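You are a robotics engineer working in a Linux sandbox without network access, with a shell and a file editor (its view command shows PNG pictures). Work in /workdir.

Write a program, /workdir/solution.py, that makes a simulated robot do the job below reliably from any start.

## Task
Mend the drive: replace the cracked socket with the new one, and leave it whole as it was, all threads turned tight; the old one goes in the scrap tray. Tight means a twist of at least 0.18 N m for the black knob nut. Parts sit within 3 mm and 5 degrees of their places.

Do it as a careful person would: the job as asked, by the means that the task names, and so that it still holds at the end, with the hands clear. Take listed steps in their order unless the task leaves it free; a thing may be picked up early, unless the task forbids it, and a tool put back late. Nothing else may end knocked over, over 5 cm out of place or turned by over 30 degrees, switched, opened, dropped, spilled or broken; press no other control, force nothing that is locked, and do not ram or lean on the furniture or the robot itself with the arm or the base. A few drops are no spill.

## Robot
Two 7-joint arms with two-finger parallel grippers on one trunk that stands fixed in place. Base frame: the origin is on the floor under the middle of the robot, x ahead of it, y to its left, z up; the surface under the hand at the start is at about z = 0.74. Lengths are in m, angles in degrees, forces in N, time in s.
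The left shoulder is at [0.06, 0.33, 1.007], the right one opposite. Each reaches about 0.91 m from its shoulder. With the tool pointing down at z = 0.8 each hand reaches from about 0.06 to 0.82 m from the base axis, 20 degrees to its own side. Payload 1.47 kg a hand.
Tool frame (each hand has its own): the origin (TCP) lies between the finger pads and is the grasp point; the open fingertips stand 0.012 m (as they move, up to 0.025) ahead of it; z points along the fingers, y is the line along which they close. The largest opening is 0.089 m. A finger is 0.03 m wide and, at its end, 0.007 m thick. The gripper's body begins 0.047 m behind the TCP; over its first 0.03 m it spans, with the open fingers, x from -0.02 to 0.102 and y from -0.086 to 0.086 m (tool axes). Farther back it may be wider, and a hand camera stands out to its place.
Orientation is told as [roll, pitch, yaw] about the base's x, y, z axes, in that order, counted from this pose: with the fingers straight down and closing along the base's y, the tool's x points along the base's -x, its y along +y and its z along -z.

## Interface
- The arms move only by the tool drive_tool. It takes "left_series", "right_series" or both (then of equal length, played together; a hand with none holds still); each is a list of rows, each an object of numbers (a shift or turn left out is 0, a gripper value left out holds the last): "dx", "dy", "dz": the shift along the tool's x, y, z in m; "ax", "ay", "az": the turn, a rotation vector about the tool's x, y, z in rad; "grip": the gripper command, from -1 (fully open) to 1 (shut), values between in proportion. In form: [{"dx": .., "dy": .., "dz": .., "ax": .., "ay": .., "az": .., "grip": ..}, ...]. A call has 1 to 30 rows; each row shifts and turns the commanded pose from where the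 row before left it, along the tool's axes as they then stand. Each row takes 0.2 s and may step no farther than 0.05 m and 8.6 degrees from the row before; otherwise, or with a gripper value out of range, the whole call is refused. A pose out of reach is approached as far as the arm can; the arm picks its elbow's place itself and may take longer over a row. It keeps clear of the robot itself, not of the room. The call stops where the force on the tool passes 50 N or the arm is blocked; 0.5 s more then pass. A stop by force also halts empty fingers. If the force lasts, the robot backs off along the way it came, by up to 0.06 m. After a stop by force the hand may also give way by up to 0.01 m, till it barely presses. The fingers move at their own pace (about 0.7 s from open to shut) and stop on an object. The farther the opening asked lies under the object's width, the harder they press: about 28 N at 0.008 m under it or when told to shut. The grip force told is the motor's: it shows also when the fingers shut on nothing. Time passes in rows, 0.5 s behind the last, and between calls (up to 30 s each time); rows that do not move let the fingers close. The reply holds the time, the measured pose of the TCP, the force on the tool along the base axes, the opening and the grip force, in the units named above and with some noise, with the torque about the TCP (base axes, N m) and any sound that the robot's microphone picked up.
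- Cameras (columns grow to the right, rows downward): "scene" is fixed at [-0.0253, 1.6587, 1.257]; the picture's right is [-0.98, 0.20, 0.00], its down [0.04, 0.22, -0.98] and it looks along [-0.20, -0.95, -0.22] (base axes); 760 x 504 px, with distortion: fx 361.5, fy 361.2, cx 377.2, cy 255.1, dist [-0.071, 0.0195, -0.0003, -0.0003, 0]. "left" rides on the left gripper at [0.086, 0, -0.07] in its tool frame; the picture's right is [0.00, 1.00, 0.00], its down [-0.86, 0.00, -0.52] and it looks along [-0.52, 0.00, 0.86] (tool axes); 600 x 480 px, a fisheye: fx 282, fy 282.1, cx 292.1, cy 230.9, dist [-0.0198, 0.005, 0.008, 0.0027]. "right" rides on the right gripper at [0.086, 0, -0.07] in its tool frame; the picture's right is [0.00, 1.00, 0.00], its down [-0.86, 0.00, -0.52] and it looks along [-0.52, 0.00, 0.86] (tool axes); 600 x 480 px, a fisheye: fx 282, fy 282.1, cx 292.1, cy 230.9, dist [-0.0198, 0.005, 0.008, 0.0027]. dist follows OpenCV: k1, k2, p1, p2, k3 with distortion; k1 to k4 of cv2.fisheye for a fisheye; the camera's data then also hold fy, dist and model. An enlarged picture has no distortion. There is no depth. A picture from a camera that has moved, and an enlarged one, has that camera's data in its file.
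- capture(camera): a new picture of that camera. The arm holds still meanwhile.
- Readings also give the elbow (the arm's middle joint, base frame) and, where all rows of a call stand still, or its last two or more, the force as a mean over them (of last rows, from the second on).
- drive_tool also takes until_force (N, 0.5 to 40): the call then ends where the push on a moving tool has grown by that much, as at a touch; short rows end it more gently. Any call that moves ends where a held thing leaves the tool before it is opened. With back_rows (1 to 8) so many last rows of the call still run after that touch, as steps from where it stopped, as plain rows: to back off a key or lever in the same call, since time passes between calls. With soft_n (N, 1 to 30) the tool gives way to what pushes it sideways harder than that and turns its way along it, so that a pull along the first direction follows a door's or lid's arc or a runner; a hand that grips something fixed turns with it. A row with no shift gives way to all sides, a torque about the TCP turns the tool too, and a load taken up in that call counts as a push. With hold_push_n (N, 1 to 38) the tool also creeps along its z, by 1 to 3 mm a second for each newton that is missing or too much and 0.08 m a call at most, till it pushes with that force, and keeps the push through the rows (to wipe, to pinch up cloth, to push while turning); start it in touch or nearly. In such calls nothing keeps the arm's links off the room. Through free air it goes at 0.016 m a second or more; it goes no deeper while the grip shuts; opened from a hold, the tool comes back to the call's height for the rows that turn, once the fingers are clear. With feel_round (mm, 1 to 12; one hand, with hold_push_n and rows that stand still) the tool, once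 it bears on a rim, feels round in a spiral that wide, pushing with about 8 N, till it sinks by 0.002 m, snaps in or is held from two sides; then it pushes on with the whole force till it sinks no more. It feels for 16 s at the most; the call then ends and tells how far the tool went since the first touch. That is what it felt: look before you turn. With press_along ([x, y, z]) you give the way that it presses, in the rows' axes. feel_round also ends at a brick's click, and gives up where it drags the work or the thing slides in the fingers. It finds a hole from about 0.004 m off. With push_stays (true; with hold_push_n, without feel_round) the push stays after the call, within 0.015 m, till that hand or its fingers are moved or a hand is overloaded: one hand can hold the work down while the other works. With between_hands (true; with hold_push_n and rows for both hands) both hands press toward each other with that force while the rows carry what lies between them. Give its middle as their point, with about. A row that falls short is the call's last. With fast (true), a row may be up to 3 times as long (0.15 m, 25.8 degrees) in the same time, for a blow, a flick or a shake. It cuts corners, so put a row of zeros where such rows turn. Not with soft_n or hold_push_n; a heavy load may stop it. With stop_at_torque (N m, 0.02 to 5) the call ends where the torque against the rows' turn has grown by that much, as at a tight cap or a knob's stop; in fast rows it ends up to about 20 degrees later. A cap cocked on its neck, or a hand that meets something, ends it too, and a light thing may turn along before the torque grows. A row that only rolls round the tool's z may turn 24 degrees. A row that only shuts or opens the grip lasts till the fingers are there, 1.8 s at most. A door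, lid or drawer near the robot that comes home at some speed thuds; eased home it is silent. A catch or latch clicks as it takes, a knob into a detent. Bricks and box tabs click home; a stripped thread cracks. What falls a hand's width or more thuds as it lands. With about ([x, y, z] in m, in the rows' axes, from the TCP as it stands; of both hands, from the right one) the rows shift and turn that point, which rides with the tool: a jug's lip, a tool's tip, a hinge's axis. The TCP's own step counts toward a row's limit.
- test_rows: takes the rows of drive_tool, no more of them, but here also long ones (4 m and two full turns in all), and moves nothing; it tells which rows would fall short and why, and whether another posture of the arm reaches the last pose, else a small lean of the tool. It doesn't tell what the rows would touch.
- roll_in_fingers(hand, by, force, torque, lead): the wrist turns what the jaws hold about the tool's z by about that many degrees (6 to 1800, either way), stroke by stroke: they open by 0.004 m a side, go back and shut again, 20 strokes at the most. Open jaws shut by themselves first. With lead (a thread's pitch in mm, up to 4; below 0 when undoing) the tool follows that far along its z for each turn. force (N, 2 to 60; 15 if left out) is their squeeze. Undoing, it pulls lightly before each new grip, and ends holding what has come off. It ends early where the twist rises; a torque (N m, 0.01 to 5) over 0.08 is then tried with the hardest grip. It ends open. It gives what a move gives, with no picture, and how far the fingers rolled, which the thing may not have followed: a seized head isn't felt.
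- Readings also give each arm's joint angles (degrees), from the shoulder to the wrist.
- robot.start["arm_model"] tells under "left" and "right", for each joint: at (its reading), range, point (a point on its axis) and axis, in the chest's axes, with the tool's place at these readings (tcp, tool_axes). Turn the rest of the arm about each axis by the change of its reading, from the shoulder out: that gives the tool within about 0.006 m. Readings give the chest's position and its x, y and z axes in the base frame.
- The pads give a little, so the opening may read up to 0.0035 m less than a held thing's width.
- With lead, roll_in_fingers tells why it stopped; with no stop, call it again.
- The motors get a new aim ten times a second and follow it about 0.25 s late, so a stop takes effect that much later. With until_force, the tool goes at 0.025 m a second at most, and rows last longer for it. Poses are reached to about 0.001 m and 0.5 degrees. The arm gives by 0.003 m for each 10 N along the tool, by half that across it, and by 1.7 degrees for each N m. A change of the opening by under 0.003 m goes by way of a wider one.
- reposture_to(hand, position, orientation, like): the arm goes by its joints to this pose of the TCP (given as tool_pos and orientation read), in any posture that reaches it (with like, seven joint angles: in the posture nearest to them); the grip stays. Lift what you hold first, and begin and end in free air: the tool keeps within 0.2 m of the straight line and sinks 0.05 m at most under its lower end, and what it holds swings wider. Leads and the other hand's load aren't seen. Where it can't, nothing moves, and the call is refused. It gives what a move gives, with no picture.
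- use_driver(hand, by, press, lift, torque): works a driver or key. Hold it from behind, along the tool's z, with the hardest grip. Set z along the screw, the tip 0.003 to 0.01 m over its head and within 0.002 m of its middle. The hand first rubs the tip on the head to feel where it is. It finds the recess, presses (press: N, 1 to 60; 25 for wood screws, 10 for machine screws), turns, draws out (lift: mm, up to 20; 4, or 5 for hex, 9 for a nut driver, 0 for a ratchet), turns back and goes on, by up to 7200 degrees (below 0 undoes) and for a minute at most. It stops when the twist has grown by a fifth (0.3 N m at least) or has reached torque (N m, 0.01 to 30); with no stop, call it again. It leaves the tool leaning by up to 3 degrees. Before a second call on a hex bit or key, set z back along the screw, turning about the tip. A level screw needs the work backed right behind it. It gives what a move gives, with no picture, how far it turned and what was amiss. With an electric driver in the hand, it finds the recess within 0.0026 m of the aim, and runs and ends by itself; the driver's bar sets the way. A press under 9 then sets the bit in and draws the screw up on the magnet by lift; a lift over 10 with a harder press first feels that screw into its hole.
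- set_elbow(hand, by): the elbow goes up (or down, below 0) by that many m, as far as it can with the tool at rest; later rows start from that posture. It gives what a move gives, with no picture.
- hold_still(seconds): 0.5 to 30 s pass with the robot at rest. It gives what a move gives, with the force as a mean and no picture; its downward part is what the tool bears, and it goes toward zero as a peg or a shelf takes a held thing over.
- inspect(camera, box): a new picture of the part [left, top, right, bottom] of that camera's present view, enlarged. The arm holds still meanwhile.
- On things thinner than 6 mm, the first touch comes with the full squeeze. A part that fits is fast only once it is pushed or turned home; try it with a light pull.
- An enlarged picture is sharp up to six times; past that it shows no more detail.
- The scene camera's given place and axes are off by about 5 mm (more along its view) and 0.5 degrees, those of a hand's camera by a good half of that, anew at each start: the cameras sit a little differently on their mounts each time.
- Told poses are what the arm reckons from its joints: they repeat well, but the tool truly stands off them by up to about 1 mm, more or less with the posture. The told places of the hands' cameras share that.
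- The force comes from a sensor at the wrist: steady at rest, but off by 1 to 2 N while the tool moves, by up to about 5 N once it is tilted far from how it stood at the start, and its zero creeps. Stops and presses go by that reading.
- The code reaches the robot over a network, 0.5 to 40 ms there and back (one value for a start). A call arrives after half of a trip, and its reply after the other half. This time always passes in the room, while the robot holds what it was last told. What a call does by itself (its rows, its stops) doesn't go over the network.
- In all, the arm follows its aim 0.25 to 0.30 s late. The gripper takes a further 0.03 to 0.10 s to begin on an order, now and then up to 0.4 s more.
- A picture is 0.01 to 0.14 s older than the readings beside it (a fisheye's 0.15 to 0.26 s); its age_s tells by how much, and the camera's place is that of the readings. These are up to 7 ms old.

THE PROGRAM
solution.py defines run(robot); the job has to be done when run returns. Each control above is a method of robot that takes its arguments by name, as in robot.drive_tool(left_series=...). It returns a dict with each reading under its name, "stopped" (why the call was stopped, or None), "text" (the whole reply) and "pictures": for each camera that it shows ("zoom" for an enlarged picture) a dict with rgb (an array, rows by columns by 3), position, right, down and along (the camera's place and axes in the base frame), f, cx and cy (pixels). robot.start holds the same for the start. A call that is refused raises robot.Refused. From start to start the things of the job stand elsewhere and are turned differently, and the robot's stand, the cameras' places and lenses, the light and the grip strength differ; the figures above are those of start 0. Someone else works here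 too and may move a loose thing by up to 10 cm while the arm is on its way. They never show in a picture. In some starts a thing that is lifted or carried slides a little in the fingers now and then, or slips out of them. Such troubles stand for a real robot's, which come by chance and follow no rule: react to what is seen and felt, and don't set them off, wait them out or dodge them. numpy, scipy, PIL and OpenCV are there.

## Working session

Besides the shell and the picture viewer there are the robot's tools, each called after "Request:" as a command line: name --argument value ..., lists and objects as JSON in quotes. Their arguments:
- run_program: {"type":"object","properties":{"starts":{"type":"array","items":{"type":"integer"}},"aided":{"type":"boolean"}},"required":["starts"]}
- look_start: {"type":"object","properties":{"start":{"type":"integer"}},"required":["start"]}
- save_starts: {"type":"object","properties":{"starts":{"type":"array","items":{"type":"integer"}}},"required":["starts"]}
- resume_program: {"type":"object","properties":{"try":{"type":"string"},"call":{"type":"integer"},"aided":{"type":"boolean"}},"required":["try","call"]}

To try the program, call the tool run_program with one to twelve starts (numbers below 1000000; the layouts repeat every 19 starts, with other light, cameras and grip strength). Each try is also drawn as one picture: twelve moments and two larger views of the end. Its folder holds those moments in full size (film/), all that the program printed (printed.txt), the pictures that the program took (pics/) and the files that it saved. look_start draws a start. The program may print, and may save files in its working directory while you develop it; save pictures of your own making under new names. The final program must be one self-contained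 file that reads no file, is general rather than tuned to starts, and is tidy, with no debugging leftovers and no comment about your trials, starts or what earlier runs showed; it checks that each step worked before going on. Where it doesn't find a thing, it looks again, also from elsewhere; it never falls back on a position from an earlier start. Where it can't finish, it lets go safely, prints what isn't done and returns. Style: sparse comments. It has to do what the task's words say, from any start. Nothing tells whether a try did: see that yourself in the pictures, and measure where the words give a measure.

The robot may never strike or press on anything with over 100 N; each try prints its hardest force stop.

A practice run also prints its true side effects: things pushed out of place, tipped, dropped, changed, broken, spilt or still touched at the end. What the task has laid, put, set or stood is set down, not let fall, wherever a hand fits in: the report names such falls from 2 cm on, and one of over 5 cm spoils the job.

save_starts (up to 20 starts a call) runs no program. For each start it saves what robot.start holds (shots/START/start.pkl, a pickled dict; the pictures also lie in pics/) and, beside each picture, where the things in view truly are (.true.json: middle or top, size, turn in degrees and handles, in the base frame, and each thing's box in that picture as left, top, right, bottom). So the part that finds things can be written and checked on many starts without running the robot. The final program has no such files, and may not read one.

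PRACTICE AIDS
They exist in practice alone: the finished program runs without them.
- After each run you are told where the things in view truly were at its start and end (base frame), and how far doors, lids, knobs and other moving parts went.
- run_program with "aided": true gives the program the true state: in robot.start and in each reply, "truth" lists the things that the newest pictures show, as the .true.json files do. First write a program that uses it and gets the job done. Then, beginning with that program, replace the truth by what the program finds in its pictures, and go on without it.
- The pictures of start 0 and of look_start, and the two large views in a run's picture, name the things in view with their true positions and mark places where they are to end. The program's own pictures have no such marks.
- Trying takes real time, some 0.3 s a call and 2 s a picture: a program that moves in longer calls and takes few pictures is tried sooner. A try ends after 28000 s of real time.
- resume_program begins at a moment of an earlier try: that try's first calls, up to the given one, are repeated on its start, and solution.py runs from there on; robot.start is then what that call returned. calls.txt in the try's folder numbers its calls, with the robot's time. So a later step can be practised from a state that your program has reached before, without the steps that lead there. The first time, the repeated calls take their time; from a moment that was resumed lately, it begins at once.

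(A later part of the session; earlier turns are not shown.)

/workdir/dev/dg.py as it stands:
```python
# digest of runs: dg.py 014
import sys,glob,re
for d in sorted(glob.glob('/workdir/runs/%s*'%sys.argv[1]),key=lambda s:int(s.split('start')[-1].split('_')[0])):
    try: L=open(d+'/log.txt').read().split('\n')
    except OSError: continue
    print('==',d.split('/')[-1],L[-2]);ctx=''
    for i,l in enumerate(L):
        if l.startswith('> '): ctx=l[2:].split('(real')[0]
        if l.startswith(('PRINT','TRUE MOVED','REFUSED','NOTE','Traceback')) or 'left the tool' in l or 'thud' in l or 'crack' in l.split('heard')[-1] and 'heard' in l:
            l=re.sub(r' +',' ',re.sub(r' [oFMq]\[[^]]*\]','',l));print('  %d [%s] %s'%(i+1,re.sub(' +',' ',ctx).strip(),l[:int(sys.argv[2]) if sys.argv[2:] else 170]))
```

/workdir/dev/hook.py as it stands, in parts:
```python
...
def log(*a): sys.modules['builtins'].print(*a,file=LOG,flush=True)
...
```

Request:
run_program --starts '[1,2,3,4,5,6,7,8,9,10,11,12]' --aided true

```text
start 1: the program ran to its end; ended at 843 s after 415 calls; force stops 0; side effects: none; picture: runs/014_start1/film.png
truly, at the start (base frame, m): drive frame middle [0.539, 0.235, 0.805], turned -132.0 degrees; new socket middle [0.663, 0.054, 0.752], turned -25.0 degrees; keeper block middle [0.511, 0.195, 0.846], turned -132.0 degrees; drive motor middle [0.552, 0.262, 0.816], turned -132.0 degrees; pulley guard middle [0.543, 0.231, 0.872], turned -132.0 degrees; tension spring pack middle [0.489, 0.243, 0.864], turned -132.0 degrees; black knob nut middle [0.614, 0.308, 0.873], turned -132.0 degrees; black knob nut middle [0.473, 0.153, 0.873], turned -132.0 degrees; cracked socket middle [0.524, 0.209, 0.828], turned -132.0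 degrees; scrap tray top [0.484, -0.113, 0.744], turned -41.0 degrees; scrap tray middle [0.484, -0.113, 0.752], turned -44.0 degrees
truly, at the end (base frame, m): drive frame middle [0.538, 0.235, 0.805], turned -132.0 degrees; new socket middle [0.523, 0.208, 0.828], turned -132.0 degrees; keeper block middle [0.511, 0.194, 0.846], turned -132.0 degrees; drive motor middle [0.551, 0.262, 0.816], turned -132.0 degrees; pulley guard middle [0.543, 0.231, 0.872], turned -132.0 degrees; tension spring pack middle [0.488, 0.242, 0.864], turned -131.0 degrees; black knob nut middle [0.613, 0.308, 0.874], turned 126.0 degrees; black knob nut middle [0.473, 0.152, 0.873], turned -120.0 degrees; cracked socket middle [0.5, -0.128, 0.756], turned -134.0 degrees; scrap tray top [0.484, -0.114, 0.744], turned -41.0 degrees; brass thumb nut middle [0.525, -0.625, 0.748], turned -90.0 degrees
The drive is mended.

start 2: the program ran to its end; ended at 726 s after 379 calls; force stops 0; side effects: none; picture: runs/014_start2/film.png
truly, at the start (base frame, m): drive frame middle [0.601, 0.149, 0.805], turned -81.0 degrees; new socket middle [0.424, 0.09, 0.752], turned -81.0 degrees; keeper block middle [0.614, 0.102, 0.846], turned -81.0 degrees; drive motor middle [0.588, 0.176, 0.816], turned -81.0 degrees; pulley guard middle [0.607, 0.15, 0.872], turned -81.0 degrees; tension spring pack middle [0.564, 0.116, 0.864], turned -81.0 degrees; black knob nut middle [0.592, 0.254, 0.873], turned -81.0 degrees; black knob nut middle [0.623, 0.046, 0.873], turned -81.0 degrees; cracked socket middle [0.612, 0.121, 0.828], turned -81.0 degrees; scrap tray top [0.553, -0.223, 0.744], turned -86.0 degrees; scrap tray middle [0.553, -0.223, 0.752], turned -89.0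 degrees
truly, at the end (base frame, m): drive frame middle [0.601, 0.149, 0.805], turned -81.0 degrees; new socket middle [0.612, 0.121, 0.828], turned -82.0 degrees; keeper block middle [0.615, 0.102, 0.846], turned -81.0 degrees; drive motor middle [0.589, 0.176, 0.816], turned -81.0 degrees; pulley guard middle [0.608, 0.15, 0.872], turned -81.0 degrees; tension spring pack middle [0.564, 0.115, 0.864], turned -82.0 degrees; black knob nut middle [0.595, 0.356, 0.75], turned 98.0 degrees; black knob nut middle [0.623, 0.046, 0.877], turned -53.0 degrees; cracked socket middle [0.557, -0.208, 0.756], turned 0.0 degrees; scrap tray top [0.556, -0.222, 0.744], turned -87.0 degrees
knob nut 2: the knob nut 2 does not sit in the fingers as it should
knob nut 2: the knob nut 2 is not between the fingers
knob nut 2: the left hand was stopped: stopped in row 1 (left hand): the held thing left the tool; the commanded pose is now the measured one
knob nut 2: no hand can get at the knob nut 2
knob nut 2: no hand can get at the knob nut 2
knob nut 2: no hand can get at the knob nut 2
knob nut 2: no hand can get at the knob nut 2
Stopped: the knob nut 2 could not be moved. Not done: fit the knob nut 2; fit the knob nut 1.

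start 3: the program ran to its end; ended at 428 s after 229 calls; force stops 0; side effects: none; picture: runs/014_start3/film.png
truly, at the start (base frame, m): drive frame middle [0.52, 0.138, 0.805], turned -99.0 degrees; new socket middle [0.547, -0.143, 0.752], turned -127.0 degrees; keeper block middle [0.519, 0.09, 0.846], turned -99.0 degrees; drive motor middle [0.517, 0.168, 0.816], turned -99.0 degrees; pulley guard middle [0.527, 0.137, 0.872], turned -99.0 degrees; tension spring pack middle [0.475, 0.118, 0.864], turned -99.0 degrees; black knob nut middle [0.544, 0.241, 0.873], turned -99.0 degrees; black knob nut middle [0.51, 0.034, 0.873], turned -99.0 degrees; cracked socket middle [0.522, 0.108, 0.828], turned -99.0 degrees; scrap tray top [0.536, -0.337, 0.744], turned -81.0 degrees; drive leaflet middle [0.731, -0.042, 0.873], turned -87.0 degrees; scrap tray middle [0.536, -0.337, 0.752], turned -84.0 degrees
truly, at the end (base frame, m): drive frame middle [0.52, 0.138, 0.805], turned -99.0 degrees; new socket middle [0.547, -0.143, 0.752], turned -127.0 degrees; keeper block middle [0.402, -0.126, 0.75], turned -99.0 degrees; drive motor middle [0.655, 0.345, 0.804], turned -99.0 degrees; pulley guard middle [0.387, 0.174, 0.754], turned -100.0 degrees; tension spring pack middle [0.312, -0.021, 0.747], turned -100.0 degrees; black knob nut middle [0.537, 0.341, 0.75], turned 81.0 degrees; black knob nut middle [0.401, -0.035, 0.75], turned 80.0 degrees; cracked socket middle [0.506, -0.057, 0.751], turned -160.0 degrees; scrap tray top [0.536, -0.337, 0.744], turned -81.0 degrees
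cracked socket: the left hand was stopped: stopped in row 16 (left hand): the held thing left the tool; the commanded pose is now the measured one
Stopped: the cracked socket could not be moved. Not done: put the cracked socket in the scrap tray; fit the new socket; fit the keeper; fit the motor; fit the spring pack; fit the guard; fit the knob nut 2; fit the knob nut 1.

start 4: the program ran to its end; ended at 444 s after 228 calls; force stops 0; side effects: none; picture: runs/014_start4/film.png
truly, at the start (base frame, m): drive frame middle [0.552, 0.173, 0.805], turned -85.0 degrees; new socket middle [0.406, 0.01, 0.752], turned -172.0 degrees; keeper block middle [0.562, 0.125, 0.846], turned -85.0 degrees; drive motor middle [0.541, 0.2, 0.816], turned -85.0 degrees; pulley guard middle [0.558, 0.173, 0.872], turned -85.0 degrees; tension spring pack middle [0.513, 0.142, 0.864], turned -85.0 degrees; black knob nut middle [0.55, 0.278, 0.873], turned -85.0 degrees; black knob nut middle [0.567, 0.068, 0.873], turned -85.0 degrees; cracked socket middle [0.561, 0.144, 0.828], turned -85.0 degrees; scrap tray top [0.573, -0.069, 0.744], turned 164.0 degrees; scrap tray middle [0.573, -0.069, 0.752], turned 161.0 degrees
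truly, at the end (base frame, m): drive frame middle [0.551, 0.172, 0.805], turned -86.0 degrees; new socket middle [0.406, 0.009, 0.752], turned -172.0 degrees; keeper block middle [0.416, 0.265, 0.75], turned -176.0 degrees; drive motor middle [0.448, 0.401, 0.804], turned -86.0 degrees; pulley guard middle [0.686, 0.325, 0.754], turned -86.0 degrees; tension spring pack middle [0.432, 0.144, 0.747], turned -86.0 degrees; black knob nut middle [0.551, 0.371, 0.75], turned 95.0 degrees; black knob nut middle [0.686, 0.131, 0.75], turned 95.0 degrees; cracked socket middle [0.38, 0.066, 0.765], turned 165.0 degrees; scrap tray top [0.401, 0.032, 0.763], turned 104.0 degrees
new socket: no hand can get at the new socket
new socket: no hand can get at the new socket
new socket: no hand can get at the new socket
Stopped: the new socket could not be moved. Not done: fit the new socket; fit the keeper; fit the motor; fit the spring pack; fit the guard; fit the knob nut 2; fit the knob nut 1.

start 5: the program ran to its end; ended at 461 s after 234 calls; force stops 0; side effects: none; picture: runs/014_start5/film.png
truly, at the start (base frame, m): drive frame middle [0.571, 0.012, 0.805], turned -91.0 degrees; new socket middle [0.472, -0.223, 0.752], turned -15.0 degrees; keeper block middle [0.577, -0.036, 0.846], turned -91.0 degrees; drive motor middle [0.563, 0.04, 0.816], turned -91.0 degrees; pulley guard middle [0.578, 0.012, 0.872], turned -91.0 degrees; tension spring pack middle [0.529, -0.015, 0.864], turned -91.0 degrees; black knob nut middle [0.58, 0.117, 0.873], turned -91.0 degrees; black knob nut middle [0.576, -0.093, 0.873], turned -91.0 degrees; cracked socket middle [0.577, -0.018, 0.828], turned -91.0 degrees; scrap tray top [0.509, -0.418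, 0.744], turned -81.0 degrees; scrap tray middle [0.509, -0.418, 0.752], turned -84.0 degrees
truly, at the end (base frame, m): drive frame middle [0.571, 0.012, 0.805], turned -91.0 degrees; new socket middle [0.511, -0.159, 0.752], turned -66.0 degrees; keeper block middle [0.507, 0.296, 0.75], turned -91.0 degrees; drive motor middle [0.701, 0.237, 0.804], turned -91.0 degrees; pulley guard middle [0.431, 0.099, 0.754], turned -91.0 degrees; tension spring pack middle [0.356, -0.022, 0.747], turned -91.0 degrees; black knob nut middle [0.581, 0.221, 0.75], turned 89.0 degrees; black knob nut middle [0.43, -0.095, 0.75], turned 89.0 degrees; cracked socket middle [0.508, -0.419, 0.756], turned -113.0 degrees; scrap tray top [0.509, -0.418, 0.744], turned -81.0 degrees; scrap tray middle [0.509, -0.418, 0.752], turned -84.0 degrees
new socket: the left hand was stopped: stopped in row 19 (left hand): the held thing left the tool; the commanded pose is now the measured one
new socket: no hand can get at the new socket
new socket: no hand can get at the new socket
new socket: no hand can get at the new socket
new socket: no hand can get at the new socket
new socket: no hand can get at the new socket
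new socket: no hand can get at the new socket
new socket: no hand can get at the new socket
Stopped: the new socket could not be moved. Not done: fit the new socket; fit the keeper; fit the motor; fit the spring pack; fit the guard; fit the knob nut 2; fit the knob nut 1.

start 6: the program ran to its end; ended at 1305 s after 624 calls; force stops 0; side effects: none; picture: runs/014_start6/film.png
truly, at the start (base frame, m): drive frame middle [0.672, 0.097, 0.805], turned -87.0 degrees; new socket middle [0.518, 0.235, 0.752], turned 47.0 degrees; keeper block middle [0.681, 0.05, 0.846], turned -87.0 degrees; drive motor middle [0.662, 0.125, 0.816], turned -87.0 degrees; pulley guard middle [0.678, 0.098, 0.872], turned -87.0 degrees; tension spring pack middle [0.632, 0.068, 0.864], turned -87.0 degrees; black knob nut middle [0.673, 0.202, 0.873], turned -87.0 degrees; black knob nut middle [0.684, -0.007, 0.873], turned -87.0 degrees; cracked socket middle [0.68, 0.068, 0.828], turned -87.0 degrees; scrap tray top [0.78, -0.171, 0.744], turned -129.0 degrees
truly, at the end (base frame, m): drive frame middle [0.656, 0.095, 0.805], turned -94.0 degrees; new socket middle [0.661, 0.065, 0.828], turned -95.0 degrees; keeper block middle [0.659, 0.046, 0.846], turned -94.0 degrees; drive motor middle [0.651, 0.124, 0.816], turned -94.0 degrees; pulley guard middle [0.663, 0.095, 0.872], turned -94.0 degrees; tension spring pack middle [0.613, 0.071, 0.864], turned -94.0 degrees; black knob nut middle [0.67, 0.199, 0.873], turned 155.0 degrees; black knob nut middle [0.655, -0.01, 0.873], turned 156.0 degrees; cracked socket middle [0.774, -0.195, 0.756], turned -132.0 degrees; scrap tray top [0.78, -0.171, 0.744], turned -129.0 degrees
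guard: the guard does not go in
guard: the guard does not go in
guard: the guard does not go in
The drive is mended.

start 7: the program ran to its end; ended at 864 s after 470 calls; force stops 0; side effects: dr guard is still touched; picture: runs/014_start7/film.png
truly, at the start (base frame, m): drive frame middle [0.574, 0.179, 0.805], turned -152.0 degrees; new socket middle [0.449, -0.222, 0.752], turned -54.0 degrees; keeper block middle [0.535, 0.15, 0.846], turned -152.0 degrees; drive motor middle [0.595, 0.2, 0.816], turned -152.0 degrees; pulley guard middle [0.577, 0.173, 0.872], turned -152.0 degrees; tension spring pack middle [0.53, 0.202, 0.864], turned -152.0 degrees; black knob nut middle [0.669, 0.223, 0.873], turned -152.0 degrees; black knob nut middle [0.484, 0.123, 0.873], turned -152.0 degrees; cracked socket middle [0.551, 0.159, 0.828], turned -152.0 degrees; scrap tray top [0.665, -0.208, 0.744], turned -79.0 degrees
truly, at the end (base frame, m): drive frame middle [0.574, 0.179, 0.805], turned -152.0 degrees; new socket middle [0.551, 0.159, 0.828], turned -152.0 degrees; keeper block middle [0.535, 0.15, 0.846], turned -152.0 degrees; drive motor middle [0.595, 0.199, 0.816], turned -152.0 degrees; pulley guard middle [0.281, 0.491, 1.075], turned -144.0 degrees; tension spring pack middle [0.53, 0.202, 0.864], turned -152.0 degrees; black knob nut middle [0.729, 0.326, 0.75], turned 28.0 degrees; black knob nut middle [0.536, 0.011, 0.75], turned -150.0 degrees; cracked socket middle [0.665, -0.209, 0.756], turned 68.0 degrees; scrap tray top [0.665, -0.208, 0.744], turned -79.0 degrees
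new socket: the new socket does not go in
guard: the guard does not go in
guard: the guard does not go in
guard: the guard does not go in
guard: the guard does not go in
Stopped: something is in the way of the guard. Not done: fit the guard; fit the knob nut 2; fit the knob nut 1.

start 8: the program ran to its end; ended at 1316 s after 616 calls; force stops 0; side effects: none; picture: runs/014_start8/film.png
truly, at the start (base frame, m): drive frame middle [0.615, 0.238, 0.805], turned -41.0 degrees; new socket middle [0.566, -0.06, 0.752], turned 179.0 degrees; keeper block middle [0.655, 0.211, 0.846], turned -41.0 degrees; drive motor middle [0.588, 0.25, 0.816], turned -41.0 degrees; pulley guard middle [0.619, 0.242, 0.872], turned -41.0 degrees; tension spring pack middle [0.608, 0.188, 0.864], turned -41.0 degrees; black knob nut middle [0.54, 0.311, 0.873], turned -41.0 degrees; black knob nut middle [0.698, 0.174, 0.873], turned -41.0 degrees; cracked socket middle [0.641, 0.223, 0.828], turned -41.0 degrees; scrap tray top [0.693, -0.025, 0.744], turned -100.0 degrees
truly, at the end (base frame, m): drive frame middle [0.602, 0.243, 0.805], turned -41.0 degrees; new socket middle [0.629, 0.228, 0.828], turned -42.0 degrees; keeper block middle [0.643, 0.216, 0.846], turned -41.0 degrees; drive motor middle [0.576, 0.256, 0.816], turned -42.0 degrees; pulley guard middle [0.607, 0.247, 0.872], turned -42.0 degrees; tension spring pack middle [0.596, 0.194, 0.864], turned -41.0 degrees; black knob nut middle [0.528, 0.317, 0.873], turned 163.0 degrees; black knob nut middle [0.685, 0.178, 0.873], turned 149.0 degrees; cracked socket middle [0.678, -0.023, 0.756], turned -104.0 degrees; scrap tray top [0.693, -0.025, 0.744], turned -100.0 degrees
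guard: the guard does not go in
knob nut 2: the knob nut 2 is not on its seat
knob nut 1: the knob nut 1 is not on its seat
The drive is mended.

start 9: the program ran to its end; ended at 872 s after 432 calls; force stops 0; side effects: none; picture: runs/014_start9/film.png
truly, at the start (base frame, m): drive frame middle [0.599, 0.245, 0.805], turned -112.0 degrees; new socket middle [0.522, -0.177, 0.752], turned 171.0 degrees; keeper block middle [0.586, 0.198, 0.846], turned -112.0 degrees; drive motor middle [0.602, 0.274, 0.816], turned -112.0 degrees; pulley guard middle [0.605, 0.242, 0.872], turned -112.0 degrees; tension spring pack middle [0.55, 0.235, 0.864], turned -112.0 degrees; black knob nut middle [0.645, 0.339, 0.873], turned -112.0 degrees; black knob nut middle [0.565, 0.145, 0.873], turned -112.0 degrees; cracked socket middle [0.594, 0.215, 0.828], turned -112.0 degrees; scrap tray top [0.515, 0.001, 0.744], turned 180.0 degrees; scrap tray middle [0.515, 0.001, 0.752], turned 177.0 degrees
truly, at the end (base frame, m): drive frame middle [0.596, 0.245, 0.805], turned -114.0 degrees; new socket middle [0.59, 0.216, 0.828], turned -114.0 degrees; keeper block middle [0.582, 0.199, 0.846], turned -114.0 degrees; drive motor middle [0.6, 0.275, 0.816], turned -114.0 degrees; pulley guard middle [0.602, 0.243, 0.872], turned -115.0 degrees; tension spring pack middle [0.547, 0.237, 0.864], turned -113.0 degrees; black knob nut middle [0.644, 0.338, 0.873], turned -64.0 degrees; black knob nut middle [0.559, 0.147, 0.873], turned -27.0 degrees; cracked socket middle [0.515, 0.002, 0.756], turned -153.0 degrees; scrap tray top [0.515, 0.001, 0.744], turned 180.0 degrees; brass thumb nut middle [0.525, -0.625, 0.748], turned -90.0 degrees
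knob nut 1: something is in the way of the knob nut 1
knob nut 1: the knob nut 1 is not between the fingers
The drive is mended.

start 10: the program ran to its end; ended at 289 s after 123 calls; force stops 0; side effects: none; picture: runs/014_start10/film.png
truly, at the start (base frame, m): drive frame middle [0.568, 0.191, 0.805], turned -85.0 degrees; new socket middle [0.448, 0.143, 0.752], turned -48.0 degrees; keeper block middle [0.579, 0.144, 0.846], turned -85.0 degrees; drive motor middle [0.557, 0.219, 0.816], turned -85.0 degrees; pulley guard middle [0.575, 0.192, 0.872], turned -85.0 degrees; tension spring pack middle [0.53, 0.16, 0.864], turned -85.0 degrees; black knob nut middle [0.566, 0.296, 0.873], turned -85.0 degrees; black knob nut middle [0.584, 0.087, 0.873], turned -85.0 degrees; cracked socket middle [0.577, 0.162, 0.828], turned -85.0 degrees; scrap tray top [0.561, -0.026, 0.744], turned -176.0 degrees; scrap tray middle [0.561, -0.026, 0.752], turned -179.0 degrees
truly, at the end (base frame, m): drive frame middle [0.568, 0.191, 0.805], turned -85.0 degrees; new socket middle [0.448, 0.143, 0.752], turned -48.0 degrees; keeper block middle [0.578, 0.144, 0.846], turned -85.0 degrees; drive motor middle [0.557, 0.219, 0.816], turned -85.0 degrees; pulley guard middle [0.594, 0.504, 0.754], turned -85.0 degrees; tension spring pack middle [0.529, 0.16, 0.864], turned -85.0 degrees; black knob nut middle [0.52, 0.385, 0.75], turned -84.0 degrees; black knob nut middle [0.415, 0.281, 0.75], turned 95.0 degrees; cracked socket middle [0.577, 0.162, 0.828], turned -85.0 degrees; scrap tray top [0.561, -0.026, 0.744], turned -176.0 degrees; brass thumb nut middle [0.525, -0.625, 0.748], turned -90.0 degrees
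guard: the left hand was stopped: stopped in row 14 (left hand): the held thing left the tool; the commanded pose is now the measured one
guard: the guard does not sit in the fingers as it should
Stopped: the left hand was stopped: stopped in row 1 (left hand): the held thing left the tool; the commanded pose is now the measured one. Not done: take off the guard; take off the spring pack; take off the motor; take off the keeper; put the cracked socket in the scrap tray; fit the new socket; fit the keeper; fit the motor; fit the spring pack; fit the guard; fit the knob nut 2; fit the knob nut 1.

start 11: the program ran to its end; ended at 824 s after 391 calls; force stops 0; side effects: none; picture: runs/014_start11/film.png
truly, at the start (base frame, m): drive frame middle [0.658, 0.081, 0.805], turned -65.0 degrees; new socket middle [0.48, -0.063, 0.752], turned -143.0 degrees; keeper block middle [0.684, 0.041, 0.846], turned -65.0 degrees; drive motor middle [0.638, 0.104, 0.816], turned -65.0 degrees; pulley guard middle [0.664, 0.084, 0.872], turned -65.0 degrees; tension spring pack middle [0.632, 0.039, 0.864], turned -65.0 degrees; black knob nut middle [0.619, 0.179, 0.873], turned -65.0 degrees; black knob nut middle [0.708, -0.011, 0.873], turned -65.0 degrees; cracked socket middle [0.676, 0.057, 0.828], turned -65.0 degrees; scrap tray top [0.583, -0.245, 0.744], turned -117.0 degrees; scrap tray middle [0.583, -0.245, 0.752], turned -120.0 degrees
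truly, at the end (base frame, m): drive frame middle [0.657, 0.081, 0.805], turned -65.0 degrees; new socket middle [0.676, 0.057, 0.828], turned -66.0 degrees; keeper block middle [0.684, 0.04, 0.846], turned -65.0 degrees; drive motor middle [0.638, 0.104, 0.816], turned -65.0 degrees; pulley guard middle [0.663, 0.084, 0.872], turned -65.0 degrees; tension spring pack middle [0.631, 0.039, 0.864], turned -65.0 degrees; black knob nut middle [0.565, 0.265, 0.75], turned 115.0 degrees; black knob nut middle [0.707, -0.012, 0.875], turned -33.0 degrees; cracked socket middle [0.569, -0.238, 0.756], turned -120.0 degrees; scrap tray top [0.583, -0.245, 0.744], turned -117.0 degrees
knob nut 2: the left hand was stopped: stopped in row 16 (left hand): the held thing left the tool; the commanded pose is now the measured one
knob nut 2: the nut still hangs on its thread
knob nut 2: the left hand was stopped: stopped in row 13 (left hand): the held thing left the tool; the commanded pose is now the measured one
knob nut 2: no hand can get at the knob nut 2
knob nut 2: no hand can get at the knob nut 2
knob nut 2: no hand can get at the knob nut 2
knob nut 2: no hand can get at the knob nut 2
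knob nut 2: no hand can get at the knob nut 2
knob nut 2: no hand can get at the knob nut 2
knob nut 2: no hand can get at the knob nut 2
Stopped: the knob nut 2 could not be moved. Not done: fit the knob nut 2; fit the knob nut 1.

start 12: the program ran to its end; ended at 319 s after 145 calls; force stops 0; side effects: dr motor is still touched; picture: runs/014_start12/film.png
truly, at the start (base frame, m): drive frame middle [0.55, 0.135, 0.805], turned -122.0 degrees; new socket middle [0.557, -0.112, 0.752], turned 37.0 degrees; keeper block middle [0.531, 0.091, 0.846], turned -122.0 degrees; drive motor middle [0.558, 0.164, 0.816], turned -122.0 degrees; pulley guard middle [0.556, 0.132, 0.872], turned -122.0 degrees; tension spring pack middle [0.501, 0.133, 0.864], turned -122.0 degrees; black knob nut middle [0.611, 0.221, 0.873], turned -122.0 degrees; black knob nut middle [0.501, 0.042, 0.873], turned -122.0 degrees; cracked socket middle [0.54, 0.106, 0.828], turned -122.0 degrees; scrap tray top [0.716, -0.355, 0.744], turned -126.0 degrees
truly, at the end (base frame, m): drive frame middle [0.549, 0.135, 0.805], turned -122.0 degrees; new socket middle [0.557, -0.112, 0.752], turned 37.0 degrees; keeper block middle [0.53, 0.091, 0.846], turned -122.0 degrees; drive motor middle [0.299, 0.488, 1.044], turned 45.0 degrees; pulley guard middle [0.476, 0.279, 0.754], turned -122.0 degrees; tension spring pack middle [0.655, 0.053, 0.747], turned -122.0 degrees; black knob nut middle [0.656, 0.309, 0.75], turned -120.0 degrees; black knob nut middle [0.445, -0.035, 0.75], turned 28.0 degrees; cracked socket middle [0.539, 0.107, 0.828], turned -120.0 degrees; scrap tray top [0.716, -0.355, 0.744], turned -126.0 degrees
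motor: the motor does not sit in the fingers as it should
Stopped: something is in the way of the motor. Not done: take off the motor; take off the keeper; put the cracked socket in the scrap tray; fit the new socket; fit the keeper; fit the motor; fit the spring pack; fit the guard; fit the knob nut 2; fit the knob nut 1.
```

```bash
cd /workdir; python3 dev/dg.py 014 | grep -v 'no hand can\|Stopped'
```

```text
== 014_start1 END real 1321
  534 [thread left knob nut 1] PRINT The drive is mended.
== 014_start2 END real 948
  417 [install left knob nut 2] PRINT knob nut 2: the knob nut 2 does not sit in the fingers as it should
  437 [pick left knob nut 2 lean 0] PRINT knob nut 2: the knob nut 2 is not between the fingers
  509 [thread left knob nut 2]  c375 drive l t716 n1 p[618.6 56.6 912.3] w0.0 stopped in row 1 (left hand): the held thing left the tool 
  510 [thread left knob nut 2] PRINT knob nut 2: the left hand was stopped: stopped in row 1 (left hand): the held thing left the tool; the commanded pose is now the measured one
== 014_start3 END real 512
  234 [park left cracked socket]  c181 drive l t371 n16 p[489.1 -51.3 847.3] w0.0 stopped in row 16 (left hand): the held thing left the tool heard: thud
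  235 [park left cracked socket] PRINT cracked socket: the left hand was stopped: stopped in row 16 (left hand): the held thing left the tool; the commanded pose is now the measured one
== 014_start4 END real 549
  240 [scrap left cracked socket] TRUE MOVED scrap tray [572. -68. 752. 161. 0.] [574. -69. 822. 161. 0.]
  246 [pick left new socket lean 0] TRUE MOVED cracked socket [ 592. -76. 825. -109. 0.] [ 593. -76. 965. -109. 2.]
  247 [pick left new socket lean 0] TRUE MOVED scrap tray [574. -69. 822. 161. 0.] [575. -69. 961. 161. 2.]
  249 [pick left new socket lean 0] TRUE MOVED cracked socket [ 593. -76. 965. -109. 2.] [ 405. 8. 963. -171. 3.]
  250 [pick left new socket lean 0] TRUE MOVED scrap tray [575. -69. 961. 161. 2.] [403. 27. 959. 99. 3.]
  252 [pick left new socket lean 0] TRUE MOVED cracked socket [ 405. 8. 963. -171. 3.] [ 403. 9. 820. -171. 3.]
  253 [pick left new socket lean 0] TRUE MOVED scrap tray [403. 27. 959. 99. 3.] [402. 27. 816. 99. 3.]
  255 [pick left new socket lean 0] TRUE MOVED cracked socket [ 403. 9. 820. -171. 3.] [380. 65. 765. 165. 15.]
  256 [pick left new socket lean 0] TRUE MOVED scrap tray [402. 27. 816. 99. 3.] [400. 34. 771. 101. 15.]
== 014_start5 END real 570
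  299 [install left new socket]  c230 drive l t455 n20 p[566.8 -36.1 952.2] w0.0 stopped in row 19 (left hand): the held thing left the tool heard: thud
  300 [install left new socket] PRINT new socket: the left hand was stopped: stopped in row 19 (left hand): the held thing left the tool; the commanded pose is now the measured one
== 014_start6 END real 1975
  481 [push_home left] PRINT guard: the guard does not go in
  540 [push_home left] PRINT guard: the guard does not go in
  597 [push_home left] PRINT guard: the guard does not go in
  808 [thread left knob nut 1] PRINT The drive is mended.
== 014_start7 END real 1227
  286 [push_home left] PRINT new socket: the new socket does not go in
  463 [push_home left] PRINT guard: the guard does not go in
  522 [push_home left] PRINT guard: the guard does not go in
  580 [push_home left] PRINT guard: the guard does not go in
  637 [push_home left] PRINT guard: the guard does not go in
== 014_start8 END real 2116
  408 [push_home left] PRINT guard: the guard does not go in
  517 [thread left knob nut 2] PRINT knob nut 2: the knob nut 2 is not on its seat
  681 [thread left knob nut 1] PRINT knob nut 1: the knob nut 1 is not on its seat
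  772 [thread left knob nut 1] PRINT The drive is mended.
== 014_start9 END real 1307
  62 [park left knob nut 1] PRINT knob nut 1: something is in the way of the knob nut 1
  76 [pick left knob nut 1 lean 0] PRINT knob nut 1: the knob nut 1 is not between the fingers
  573 [thread left knob nut 1] PRINT The drive is mended.
== 014_start10 END real 345
  134 [park left guard]  c107 drive l t265 n14 p[593.1 505.1 807.4] w0.0 stopped in row 14 (left hand): the held thing left the tool heard: thud
  135 [park left guard] PRINT guard: the left hand was stopped: stopped in row 14 (left hand): the held thing left the tool; the commanded pose is now the measured one
  158 [park left guard] PRINT guard: the guard does not sit in the fingers as it should
  160 [let_go]  c122 drive l t284 n6 {'until_force': 15} p[594.4 505.2 808.3] w0.0 stopped in row 1 (left hand): the held thing left the tool 
== 014_start11 END real 1135
  95 [unscrew left lean 22]  c78 drive l t202 n16 p[698.9 -10.1 913.2] w0.0 stopped in row 16 (left hand): the held thing left the tool 
  96 [unscrew left lean 22] PRINT knob nut 2: the left hand was stopped: stopped in row 16 (left hand): the held thing left the tool; the commanded pose is now the measured one
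  135 [unscrew left lean 14] PRINT knob nut 2: the nut still hangs on its thread
  510 [thread left knob nut 2]  c387 drive l t815 n13 {'stop_at_torque': 0.1} p[703.9 -1.6 911.4] w0.0 stopped in row 13 (left hand): the held thing left the tool 
  511 [thread left knob nut 2] PRINT knob nut 2: the left hand was stopped: stopped in row 13 (left hand): the held thing left the tool; the commanded pose is now the measured one
== 014_start12 END real 381
  184 [park left motor] PRINT motor: the motor does not sit in the fingers as it should
```

```bash
cd /workdir && cat > dev/lg.sh <<'E'
# usage: lg.sh run from to width (compact log)
sed -n "${2:-1},${3:-9999}p" /workdir/runs/$1/log.txt | sed -E "s/\[ +/[/g; s/ +/ /g; s/ \]/]/g; s/ q\[[^]]*\]//; s/([0-9]{3}\.[0-9])[0-9]/\1/g; s/'until_force': /uf/; s/'stop_at_torque': /st/; s/drive l //; s/stopped in row ([0-9]+) \([a-z]+ hand\):/row \1/; s/ z\[[^]]*\]//g; s/; the commanded.*//" | sed -E "${NOM:+s/ M\[[^]]*\]//}" | cut -c1-${4:-260}
E
export NOM=1; bash dev/lg.sh 014_start3 226 250; echo; bash dev/lg.sh 014_start5 294 303; echo; bash dev/lg.sh 014_start10 126 165 | grep -v ' n1 p'; echo; bash dev/lg.sh 014_start12 172 192;  echo; bash dev/lg.sh 014_start2 404 440 | grep -v ' n1 p'
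```

```text
 c175 t359 n1 p[518.3 108. 913.9] o[-0.1 -0.4 170.1] F[0.21 -0.17 -0.06] w76.8 
 c176 t363 n17 {uf5.0} p[519.6 108.6 843.3] o[0. 0.2 171.6] F[0.3 -0.1 -0.2] w76.8 
 fit [30] cracked socket m0.83 [519.2 107.8 817.0] y-98.6 t0.1 d[0.44 -0.12 0.11 -0.09 -0.06 -0.02] | 
 true {[0.521, 0.108, 0.828] y-98.0 t0}
 c178 t364 n2 p[519.6 107.5 843.4] o[0. 0.2 171.6] F[0.1 -0.2 0.] w76.8 
 c179 t366 n1 p[519.8 107.9 843.5] o[-0.1 0.2 171.2] F[0.3 0.56 0.05] w67.3 
 c180 t368 n5 {uf15} p[519.4 108.1 859.6] o[-0.1 0.2 171.2] F[0.6 -0.3 -0.3] w67.3 
> park left cracked socket (real 418)
 c181 t371 n16 p[489.1 -51.3 847.3] o[0.8 -0.4 111.] F[0.4 -0.5 -2.9] w0.0 row 16 the held thing left the tool heard: thud
PRINT cracked socket: the left hand was stopped: row 16 the held thing left the tool
> let_go (real 421)
 c182 t373 n1 p[488.4 -50.1 845.9] o[0.8 -0.6 111.1] F[0.2 -0.07 -0.09] w9.9 
 c183 t375 n9 p[489.8 -50.1 985.3] o[0.7 0.1 111.] F[0.1 -0.2 0.] w9.9 
 c184 repos l t377 n0 p[279.1 490.4 1097.6] o[0.2 0.2 -144.] F[0.4 -0.6 0.2] w9.9 
 c185 t379 n3 p[280.7 489.9 1096.5] o[-0.1 -0.1 -143.9] F[0.15 -0.27 -0.02] w9.9 
 c186 repos r t382 n0 p[519.7 87. 999.8] o[0. 0.2 85.5] F[-0.5 -0.3 0.] w88.7 
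 c187 drive r t383 n3 p[519.6 87.1 1000.2] o[-0.1 -0.4 84.7] F[-0.19 -0.11 0.01] w88.7 
 c189 repos r t386 n0 p[530.6 53.1 1000.1] o[-0.3 -18. 175.5] F[-0.1 0.1 -0.2] w88.7 
 c190 drive r t387 n3 p[530.4 52.1 999.8] o[0.4 -18.1 174.7] F[-0.17 0.1 0.16] w88.7 
 c192 repos r t390 n0 p[526.5 162.6 1000.8] o[-0.1 7.9 -94.7] F[-0.3 -0.6 -0.4] w88.7 
 c193 drive r t391 n3 p[526.5 162.6 999.] o[-0.1 7.9 -94.8] F[-0.19 -0.25 -0.15] w88.7 
 c195 repos r t394 n0 p[431.7 135.9 999.9] o[0. -15.2 0.2] F[-0.4 -0.2 -0.3] w88.7 
 c196 drive r t395 n3 p[431.5 137.2 1000.7] o[0. -14.7 0.1] F[-0.42 -0.22 -0.19] w88.7 
 fit [31, 32, 33, 34] dull m0.73 [524.8 137.8 739.9] y-99.7 t0.0 d[0.8 1.13 -0.02 0. -0. -0.12] | mount [1.59 1.47 -0.67 -0.35 -0.06 0.33]
 true {[0.52, 0.138, 0.805] y-99.0 t0}

 fit [43] new socket m0.85 [472.3 -223.8 740.3] y-15.4 t0.0 d[0.08 -0.06 0.53 0.01 0. -0.17] | 
 true {[0.472, -0.223, 0.752] y-15.0 t0}
 c228 t449 n1 p[472.6 -224. 766.7] o[0. -0.1 -105.7] F[0.25 0.38 -0.07] w67.1 
 c229 t450 n5 {uf15} p[472.2 -223.9 782.4] o[0. -0.1 -105.7] F[0.3 0.4 -0.2] w67.1 
> install left new socket (real 557)
 c230 t455 n20 p[566.8 -36.1 952.2] o[0.4 0.4 -175.1] F[0.2 0.7 0.9] w0.0 row 19 the held thing left the tool heard: thud
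PRINT new socket: the left hand was stopped: row 19 the held thing left the tool
> let_go (real 563)
 c231 t456 n1 p[567.2 -34.4 949.1] o[0.2 -0.1 -174.9] F[0.31 0.44 -0.15] w10.1 
 c232 t457 n3 p[567.5 -34.5 980.] o[0.2 -0.1 -174.9] F[0.3 0.2 0.] w10.1 

 c102 t256 n17 {uf5.0} p[573.1 192.4 891.7] o[-0.1 0.2 94.8] F[-0.2 0.1 0.1] w53.9 
 fit [14] guard m0.87 [573.7 191.8 858.2] y-85.1 t0.2 d[0.15 -0.16 0.26 -0.19 -0.1 -0.03] | 
 true {[0.574, 0.192, 0.872] y-85.0 t0}
 c104 t257 n2 p[573.6 191.4 892.9] o[0. -0.3 94.8] F[-0.3 0.2 -0.1] w54.3 
 c106 t260 n6 {uf15} p[573.9 190.7 915.1] o[0. -0.3 94.8] F[-0.4 0. -0.8] w36.7 
> park left guard (real 319)
 c107 t265 n14 p[593.1 505.1 807.4] o[0.5 -0.1 95.1] F[-0.4 0.1 -0.1] w0.0 row 14 the held thing left the tool heard: thud
PRINT guard: the left hand was stopped: row 14 the held thing left the tool
> let_go (real 322)
 c109 t269 n13 p[593. 504.5 980.] o[0.5 -0.1 95.1] F[-0.4 0.3 -0.2] w9.9 
> pick left guard lean 0 (real 324)
 c110 repos l t270 n0 p[592.8 505.2 980.3] o[-0.1 0. 95.1] F[-0.4 0.1 0.2] w9.9 
 c111 t271 n6 p[593.4 504.6 842.9] o[-0.1 0.1 95.1] F[-0.1 0. -0.1] w9.9 
 fit [15] guard m0.68 [598.0 504.5 740.2] y-84.7 t0.0 d[4.95 -0.58 0.2 0.04 0.02 0.04] | 
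 true {[0.599, 0.507, 0.754] y-85.0 t0}
 c115 t278 n17 {uf5.0} p[598.1 505. 773.4] o[-0.1 0.1 95.6] F[-0.3 0.2 0.2] w53.9 
 fit [16] guard m0.82 [597.9 506.5 740.5] y-84.7 t0.1 d[-0.15 2.02 0.36 0.02 0.01 0.01] | 
 true {[0.599, 0.507, 0.754] y-85.0 t0}
 c117 t279 n2 p[597.2 506.3 774.1] o[0.1 -0.4 95.1] F[-0.4 -0.3 0.4] w53.9 
 c119 t282 n6 {uf15} p[597.6 506.4 795.7] o[0.1 -0.3 95.1] F[-0.5 0.2 -0.6] w36.7 
> park left guard (real 337)
 c120 t283 n2 p[594. 504.9 808.1] o[0.3 -0.2 95.1] F[-0.5 0.2 0.] w36.7 
 fit [17] guard m0.13 [-0.17 -0.71 33.63] r[-0.1 -0. -179.7] d[-0.22 0.07 -0. 0.02 -0.31 0.44] | 
 true {[0.594, 0.504, 0.754] y-85.0 t0}
 fit [17] guard m0.33 [-1.04 -1.04 42.4] r[0. 6.1 -180.] d[0.41 -0.26 -0.24 -0.11 -0.42 0.16] | 
 true {[0.594, 0.504, 0.754] y-85.0 t0}
PRINT guard: the guard does not sit in the fingers as it should
> let_go (real 341)
 c122 t284 n6 {uf15} p[594.4 505.2 808.3] o[0.3 -0.2 95.1] F[-0.4 0.2 -0.1] w0.0 row 1 the held thing left the tool 
PRINT Stopped: the left hand was stopped: row 1 the held thing left the tool
 c123 t289 n22 p[280.3 489.6 1097.7] o[0. -0.2 -143.9] F[-0.8 -0.29 -0.12] w0.0 
END real 345

 c135 t294 n1 p[576.8 168.9 931.6] o[0. -0.1 58.1] F[0.22 0.13 0.05] w70.0 
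 c136 t298 n16 {uf5.0} p[575.3 167.8 861.8] o[0. -0.1 58.1] F[0.2 0.3 0.] w70.0 
 fit [22] motor m0.77 [575.6 167.7 753.2] y-121.8 t0.5 d[-0.06 -0.12 0.25 -0.09 0.15 -0.] | 
 true {[0.557, 0.164, 0.816] y-122.0 t0}
 c138 t300 n1 p[575.7 167.6 862.1] o[0. -0.1 58.1] F[0.63 -0.13 0.15] w53.9 
 c139 t302 n7 {uf15} p[575.4 168.1 887.2] o[0. -0.1 58.1] F[0.2 0.1 -5.1] w53.9 
> park left motor (real 367)
 c140 t306 n19 p[667.8 428.7 883.] o[-0.4 -0.5 58.1] F[-0.2 0.3 -5.4] w53.2 
 fit [23] motor m0.09 [-0.15 -0.04 108.7] r[0.7 -1.2 179.9] d[-0.22 -0.21 -0.16 -0.4 0.71 0.] | 
 true {[0.651, 0.423, 0.83] y-113.0 t2}
 fit [23] motor m0.37 [0.99 0.21 115.2] r[0.2 -0.4 179.9] d[-0.58 0.04 0.33 0.11 -0.06 0.05] | 
 true {[0.651, 0.423, 0.83] y-113.0 t2}
PRINT motor: the motor does not sit in the fingers as it should
> let_go (real 373)
 c142 t309 n6 {uf15} p[668.2 429. 903.2] o[-0.4 -0.5 58.1] F[0.1 0.3 -5.6] w53.2 
 c143 t310 n2 p[668.9 429. 883.6] o[0. -0.3 58.1] F[0.4 -0.1 -5.2] w53.2 
 c144 t312 n7 {uf5.0} p[669.6 429.7 857.] o[-0.4 -0.5 58.1] F[0.4 0.4 -4.] w53.2 row 7 TOUCH 
PRINT Stopped: something is in the way of the motor. Not done: take off the motor; take off the keeper; put the cracked socket in the scrap tray; fit the new socket; fit the keeper; fit the motor; fit the spring pack; fit the guard; fit the knob nut 2; fit the
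 c145 t319 n30 p[279.9 489.6 1097.5] o[-0.3 -0.1 -143.9] F[-0.34 0.15 -5.04] w53.2 
END real 381

 c293 t551 n16 {uf5.0} p[550.2 -50.8 773.9] o[-0.1 0.1 126.4] F[-0.3 -0.5 0.9] w38.0 
 fit [60] knob nut 2 m0.81 [549.4 -50.52 741.0] y104.2 t0.3 d[-0.26 0.13 -0.01 -0. 0. -0.08] | 
 true {[0.595, 0.356, 0.75] y98.0 t0} {[0.55, -0.05, 0.75] y98.0 t0}
 c295 t552 n2 p[549.5 -50.6 774.2] o[0.2 -0.2 127.] F[-0.2 -0.6 0.4] w38.0 
 c297 t555 n5 {uf15} p[549.2 -50.7 789.9] o[0.2 -0.2 126.9] F[-0.5 -0.5 0.2] w29.9 
> install left knob nut 2 (real 690)
 c298 t560 n24 p[622.4 46.4 966.3] o[0.4 -0.1 -118.4] F[-0.44 -0.66 0.42] w29.2 
 fit [61] knob nut 2 m0.26 [-0.04 -0.53 33.24] r[0.4 0.1 22.4] d[-0.04 -0.42 0.13 -0.1 0. -0.34] | dull m0.83 [607.0 149.0 739.3] y-80.6 t0.4 d[-0.51 -1.36 0.27 -0.04 0. 0.5] | 
 true {[0.595, 0.356, 0.75] y98.0 t0} {[0.622, 0.046, 0.942] y-136.0 t1} {[0.601, 0.149, 0.805] y-81.0 t0}
 fit [61] knob nut 2 m0.26 [8.81 0.21 28.23] r[7.7 16.6 24.] d[-0.2 0.32 -0.38 0.08 -0.03 0.19] | 
 true {[0.595, 0.356, 0.75] y98.0 t0} {[0.622, 0.046, 0.942] y-136.0 t1}
PRINT knob nut 2: the knob nut 2 does not sit in the fingers as it should
> let_go (real 701)
 c300 t563 n6 {uf15} p[622.1 46.4 986.4] o[0.4 -0.1 -118.4] F[-0.4 -0.6 0.2] w29.2 
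 c301 t565 n10 p[610.6 -49.6 807.] o[0.6 -0.3 -148.2] F[-0.2 -0.9 0.5] w29.2 
 c302 t567 n7 {uf5.0} p[609.9 -49.8 778.] o[0.6 -0.3 -148.7] F[-0.3 -0.8 0.6] w29.2 
 c303 t569 n7 {uf3} p[610.4 -50. 773.9] o[0.6 -0.3 -148.7] F[-0.3 -0.4 0.8] w29.2 row 5 TOUCH 
 c305 t572 n7 p[611.1 -50.2 844.] o[0.6 -0.3 -148.6] F[-0.3 -0.7 0.3] w38.4 
 c307 t575 n9 p[610.3 -51.1 979.5] o[0.6 -0.3 -148.6] F[-0.2 -0.9 0.6] w48.3 
> pick left knob nut 2 lean 0 (real 719)
 c308 repos l t577 n0 p[610.4 -50.6 980.5] o[-0.1 0.1 166.2] F[-0.4 -0.7 0.3] w48.3 
 c309 t578 n6 p[610.4 -49.8 842.6] o[-0.1 -0.4 165.9] F[-0.4 -0.6 0.5] w48.3 
 fit [62] knob nut 2 m0.89 [610.5 -50.98 740.7] y-161.4 t0.1 d[0.2 -0.69 -0. 0.01 0. 10.05] | 
 true {[0.595, 0.356, 0.75] y98.0 t0} {[0.61, -0.051, 0.75] y-166.0 t0}
 c313 t584 n16 {uf5.0} p[610.2 -50.7 773.2] o[0.3 0.1 176.2] F[-0.5 -1. 0.6] w38.4 
 fit [63] knob nut 2 m0.02 [611.1 -48.95 740.7] y-161.5 t0.1 d[0.54 2.03 -0. -0. 0. -0.1] | 
 true {[0.595, 0.356, 0.75] y98.0 t0} {[0.684, -0.09, 0.75] y-168.0 t0}
PRINT knob nut 2: the knob nut 2 is not between the fingers
> let_go (real 733)
 c316 t589 n16 p[609.7 -51.5 980.5] o[0.3 0.1 176.2] F[-0.5 -0.8 0.4] w48.3 
```

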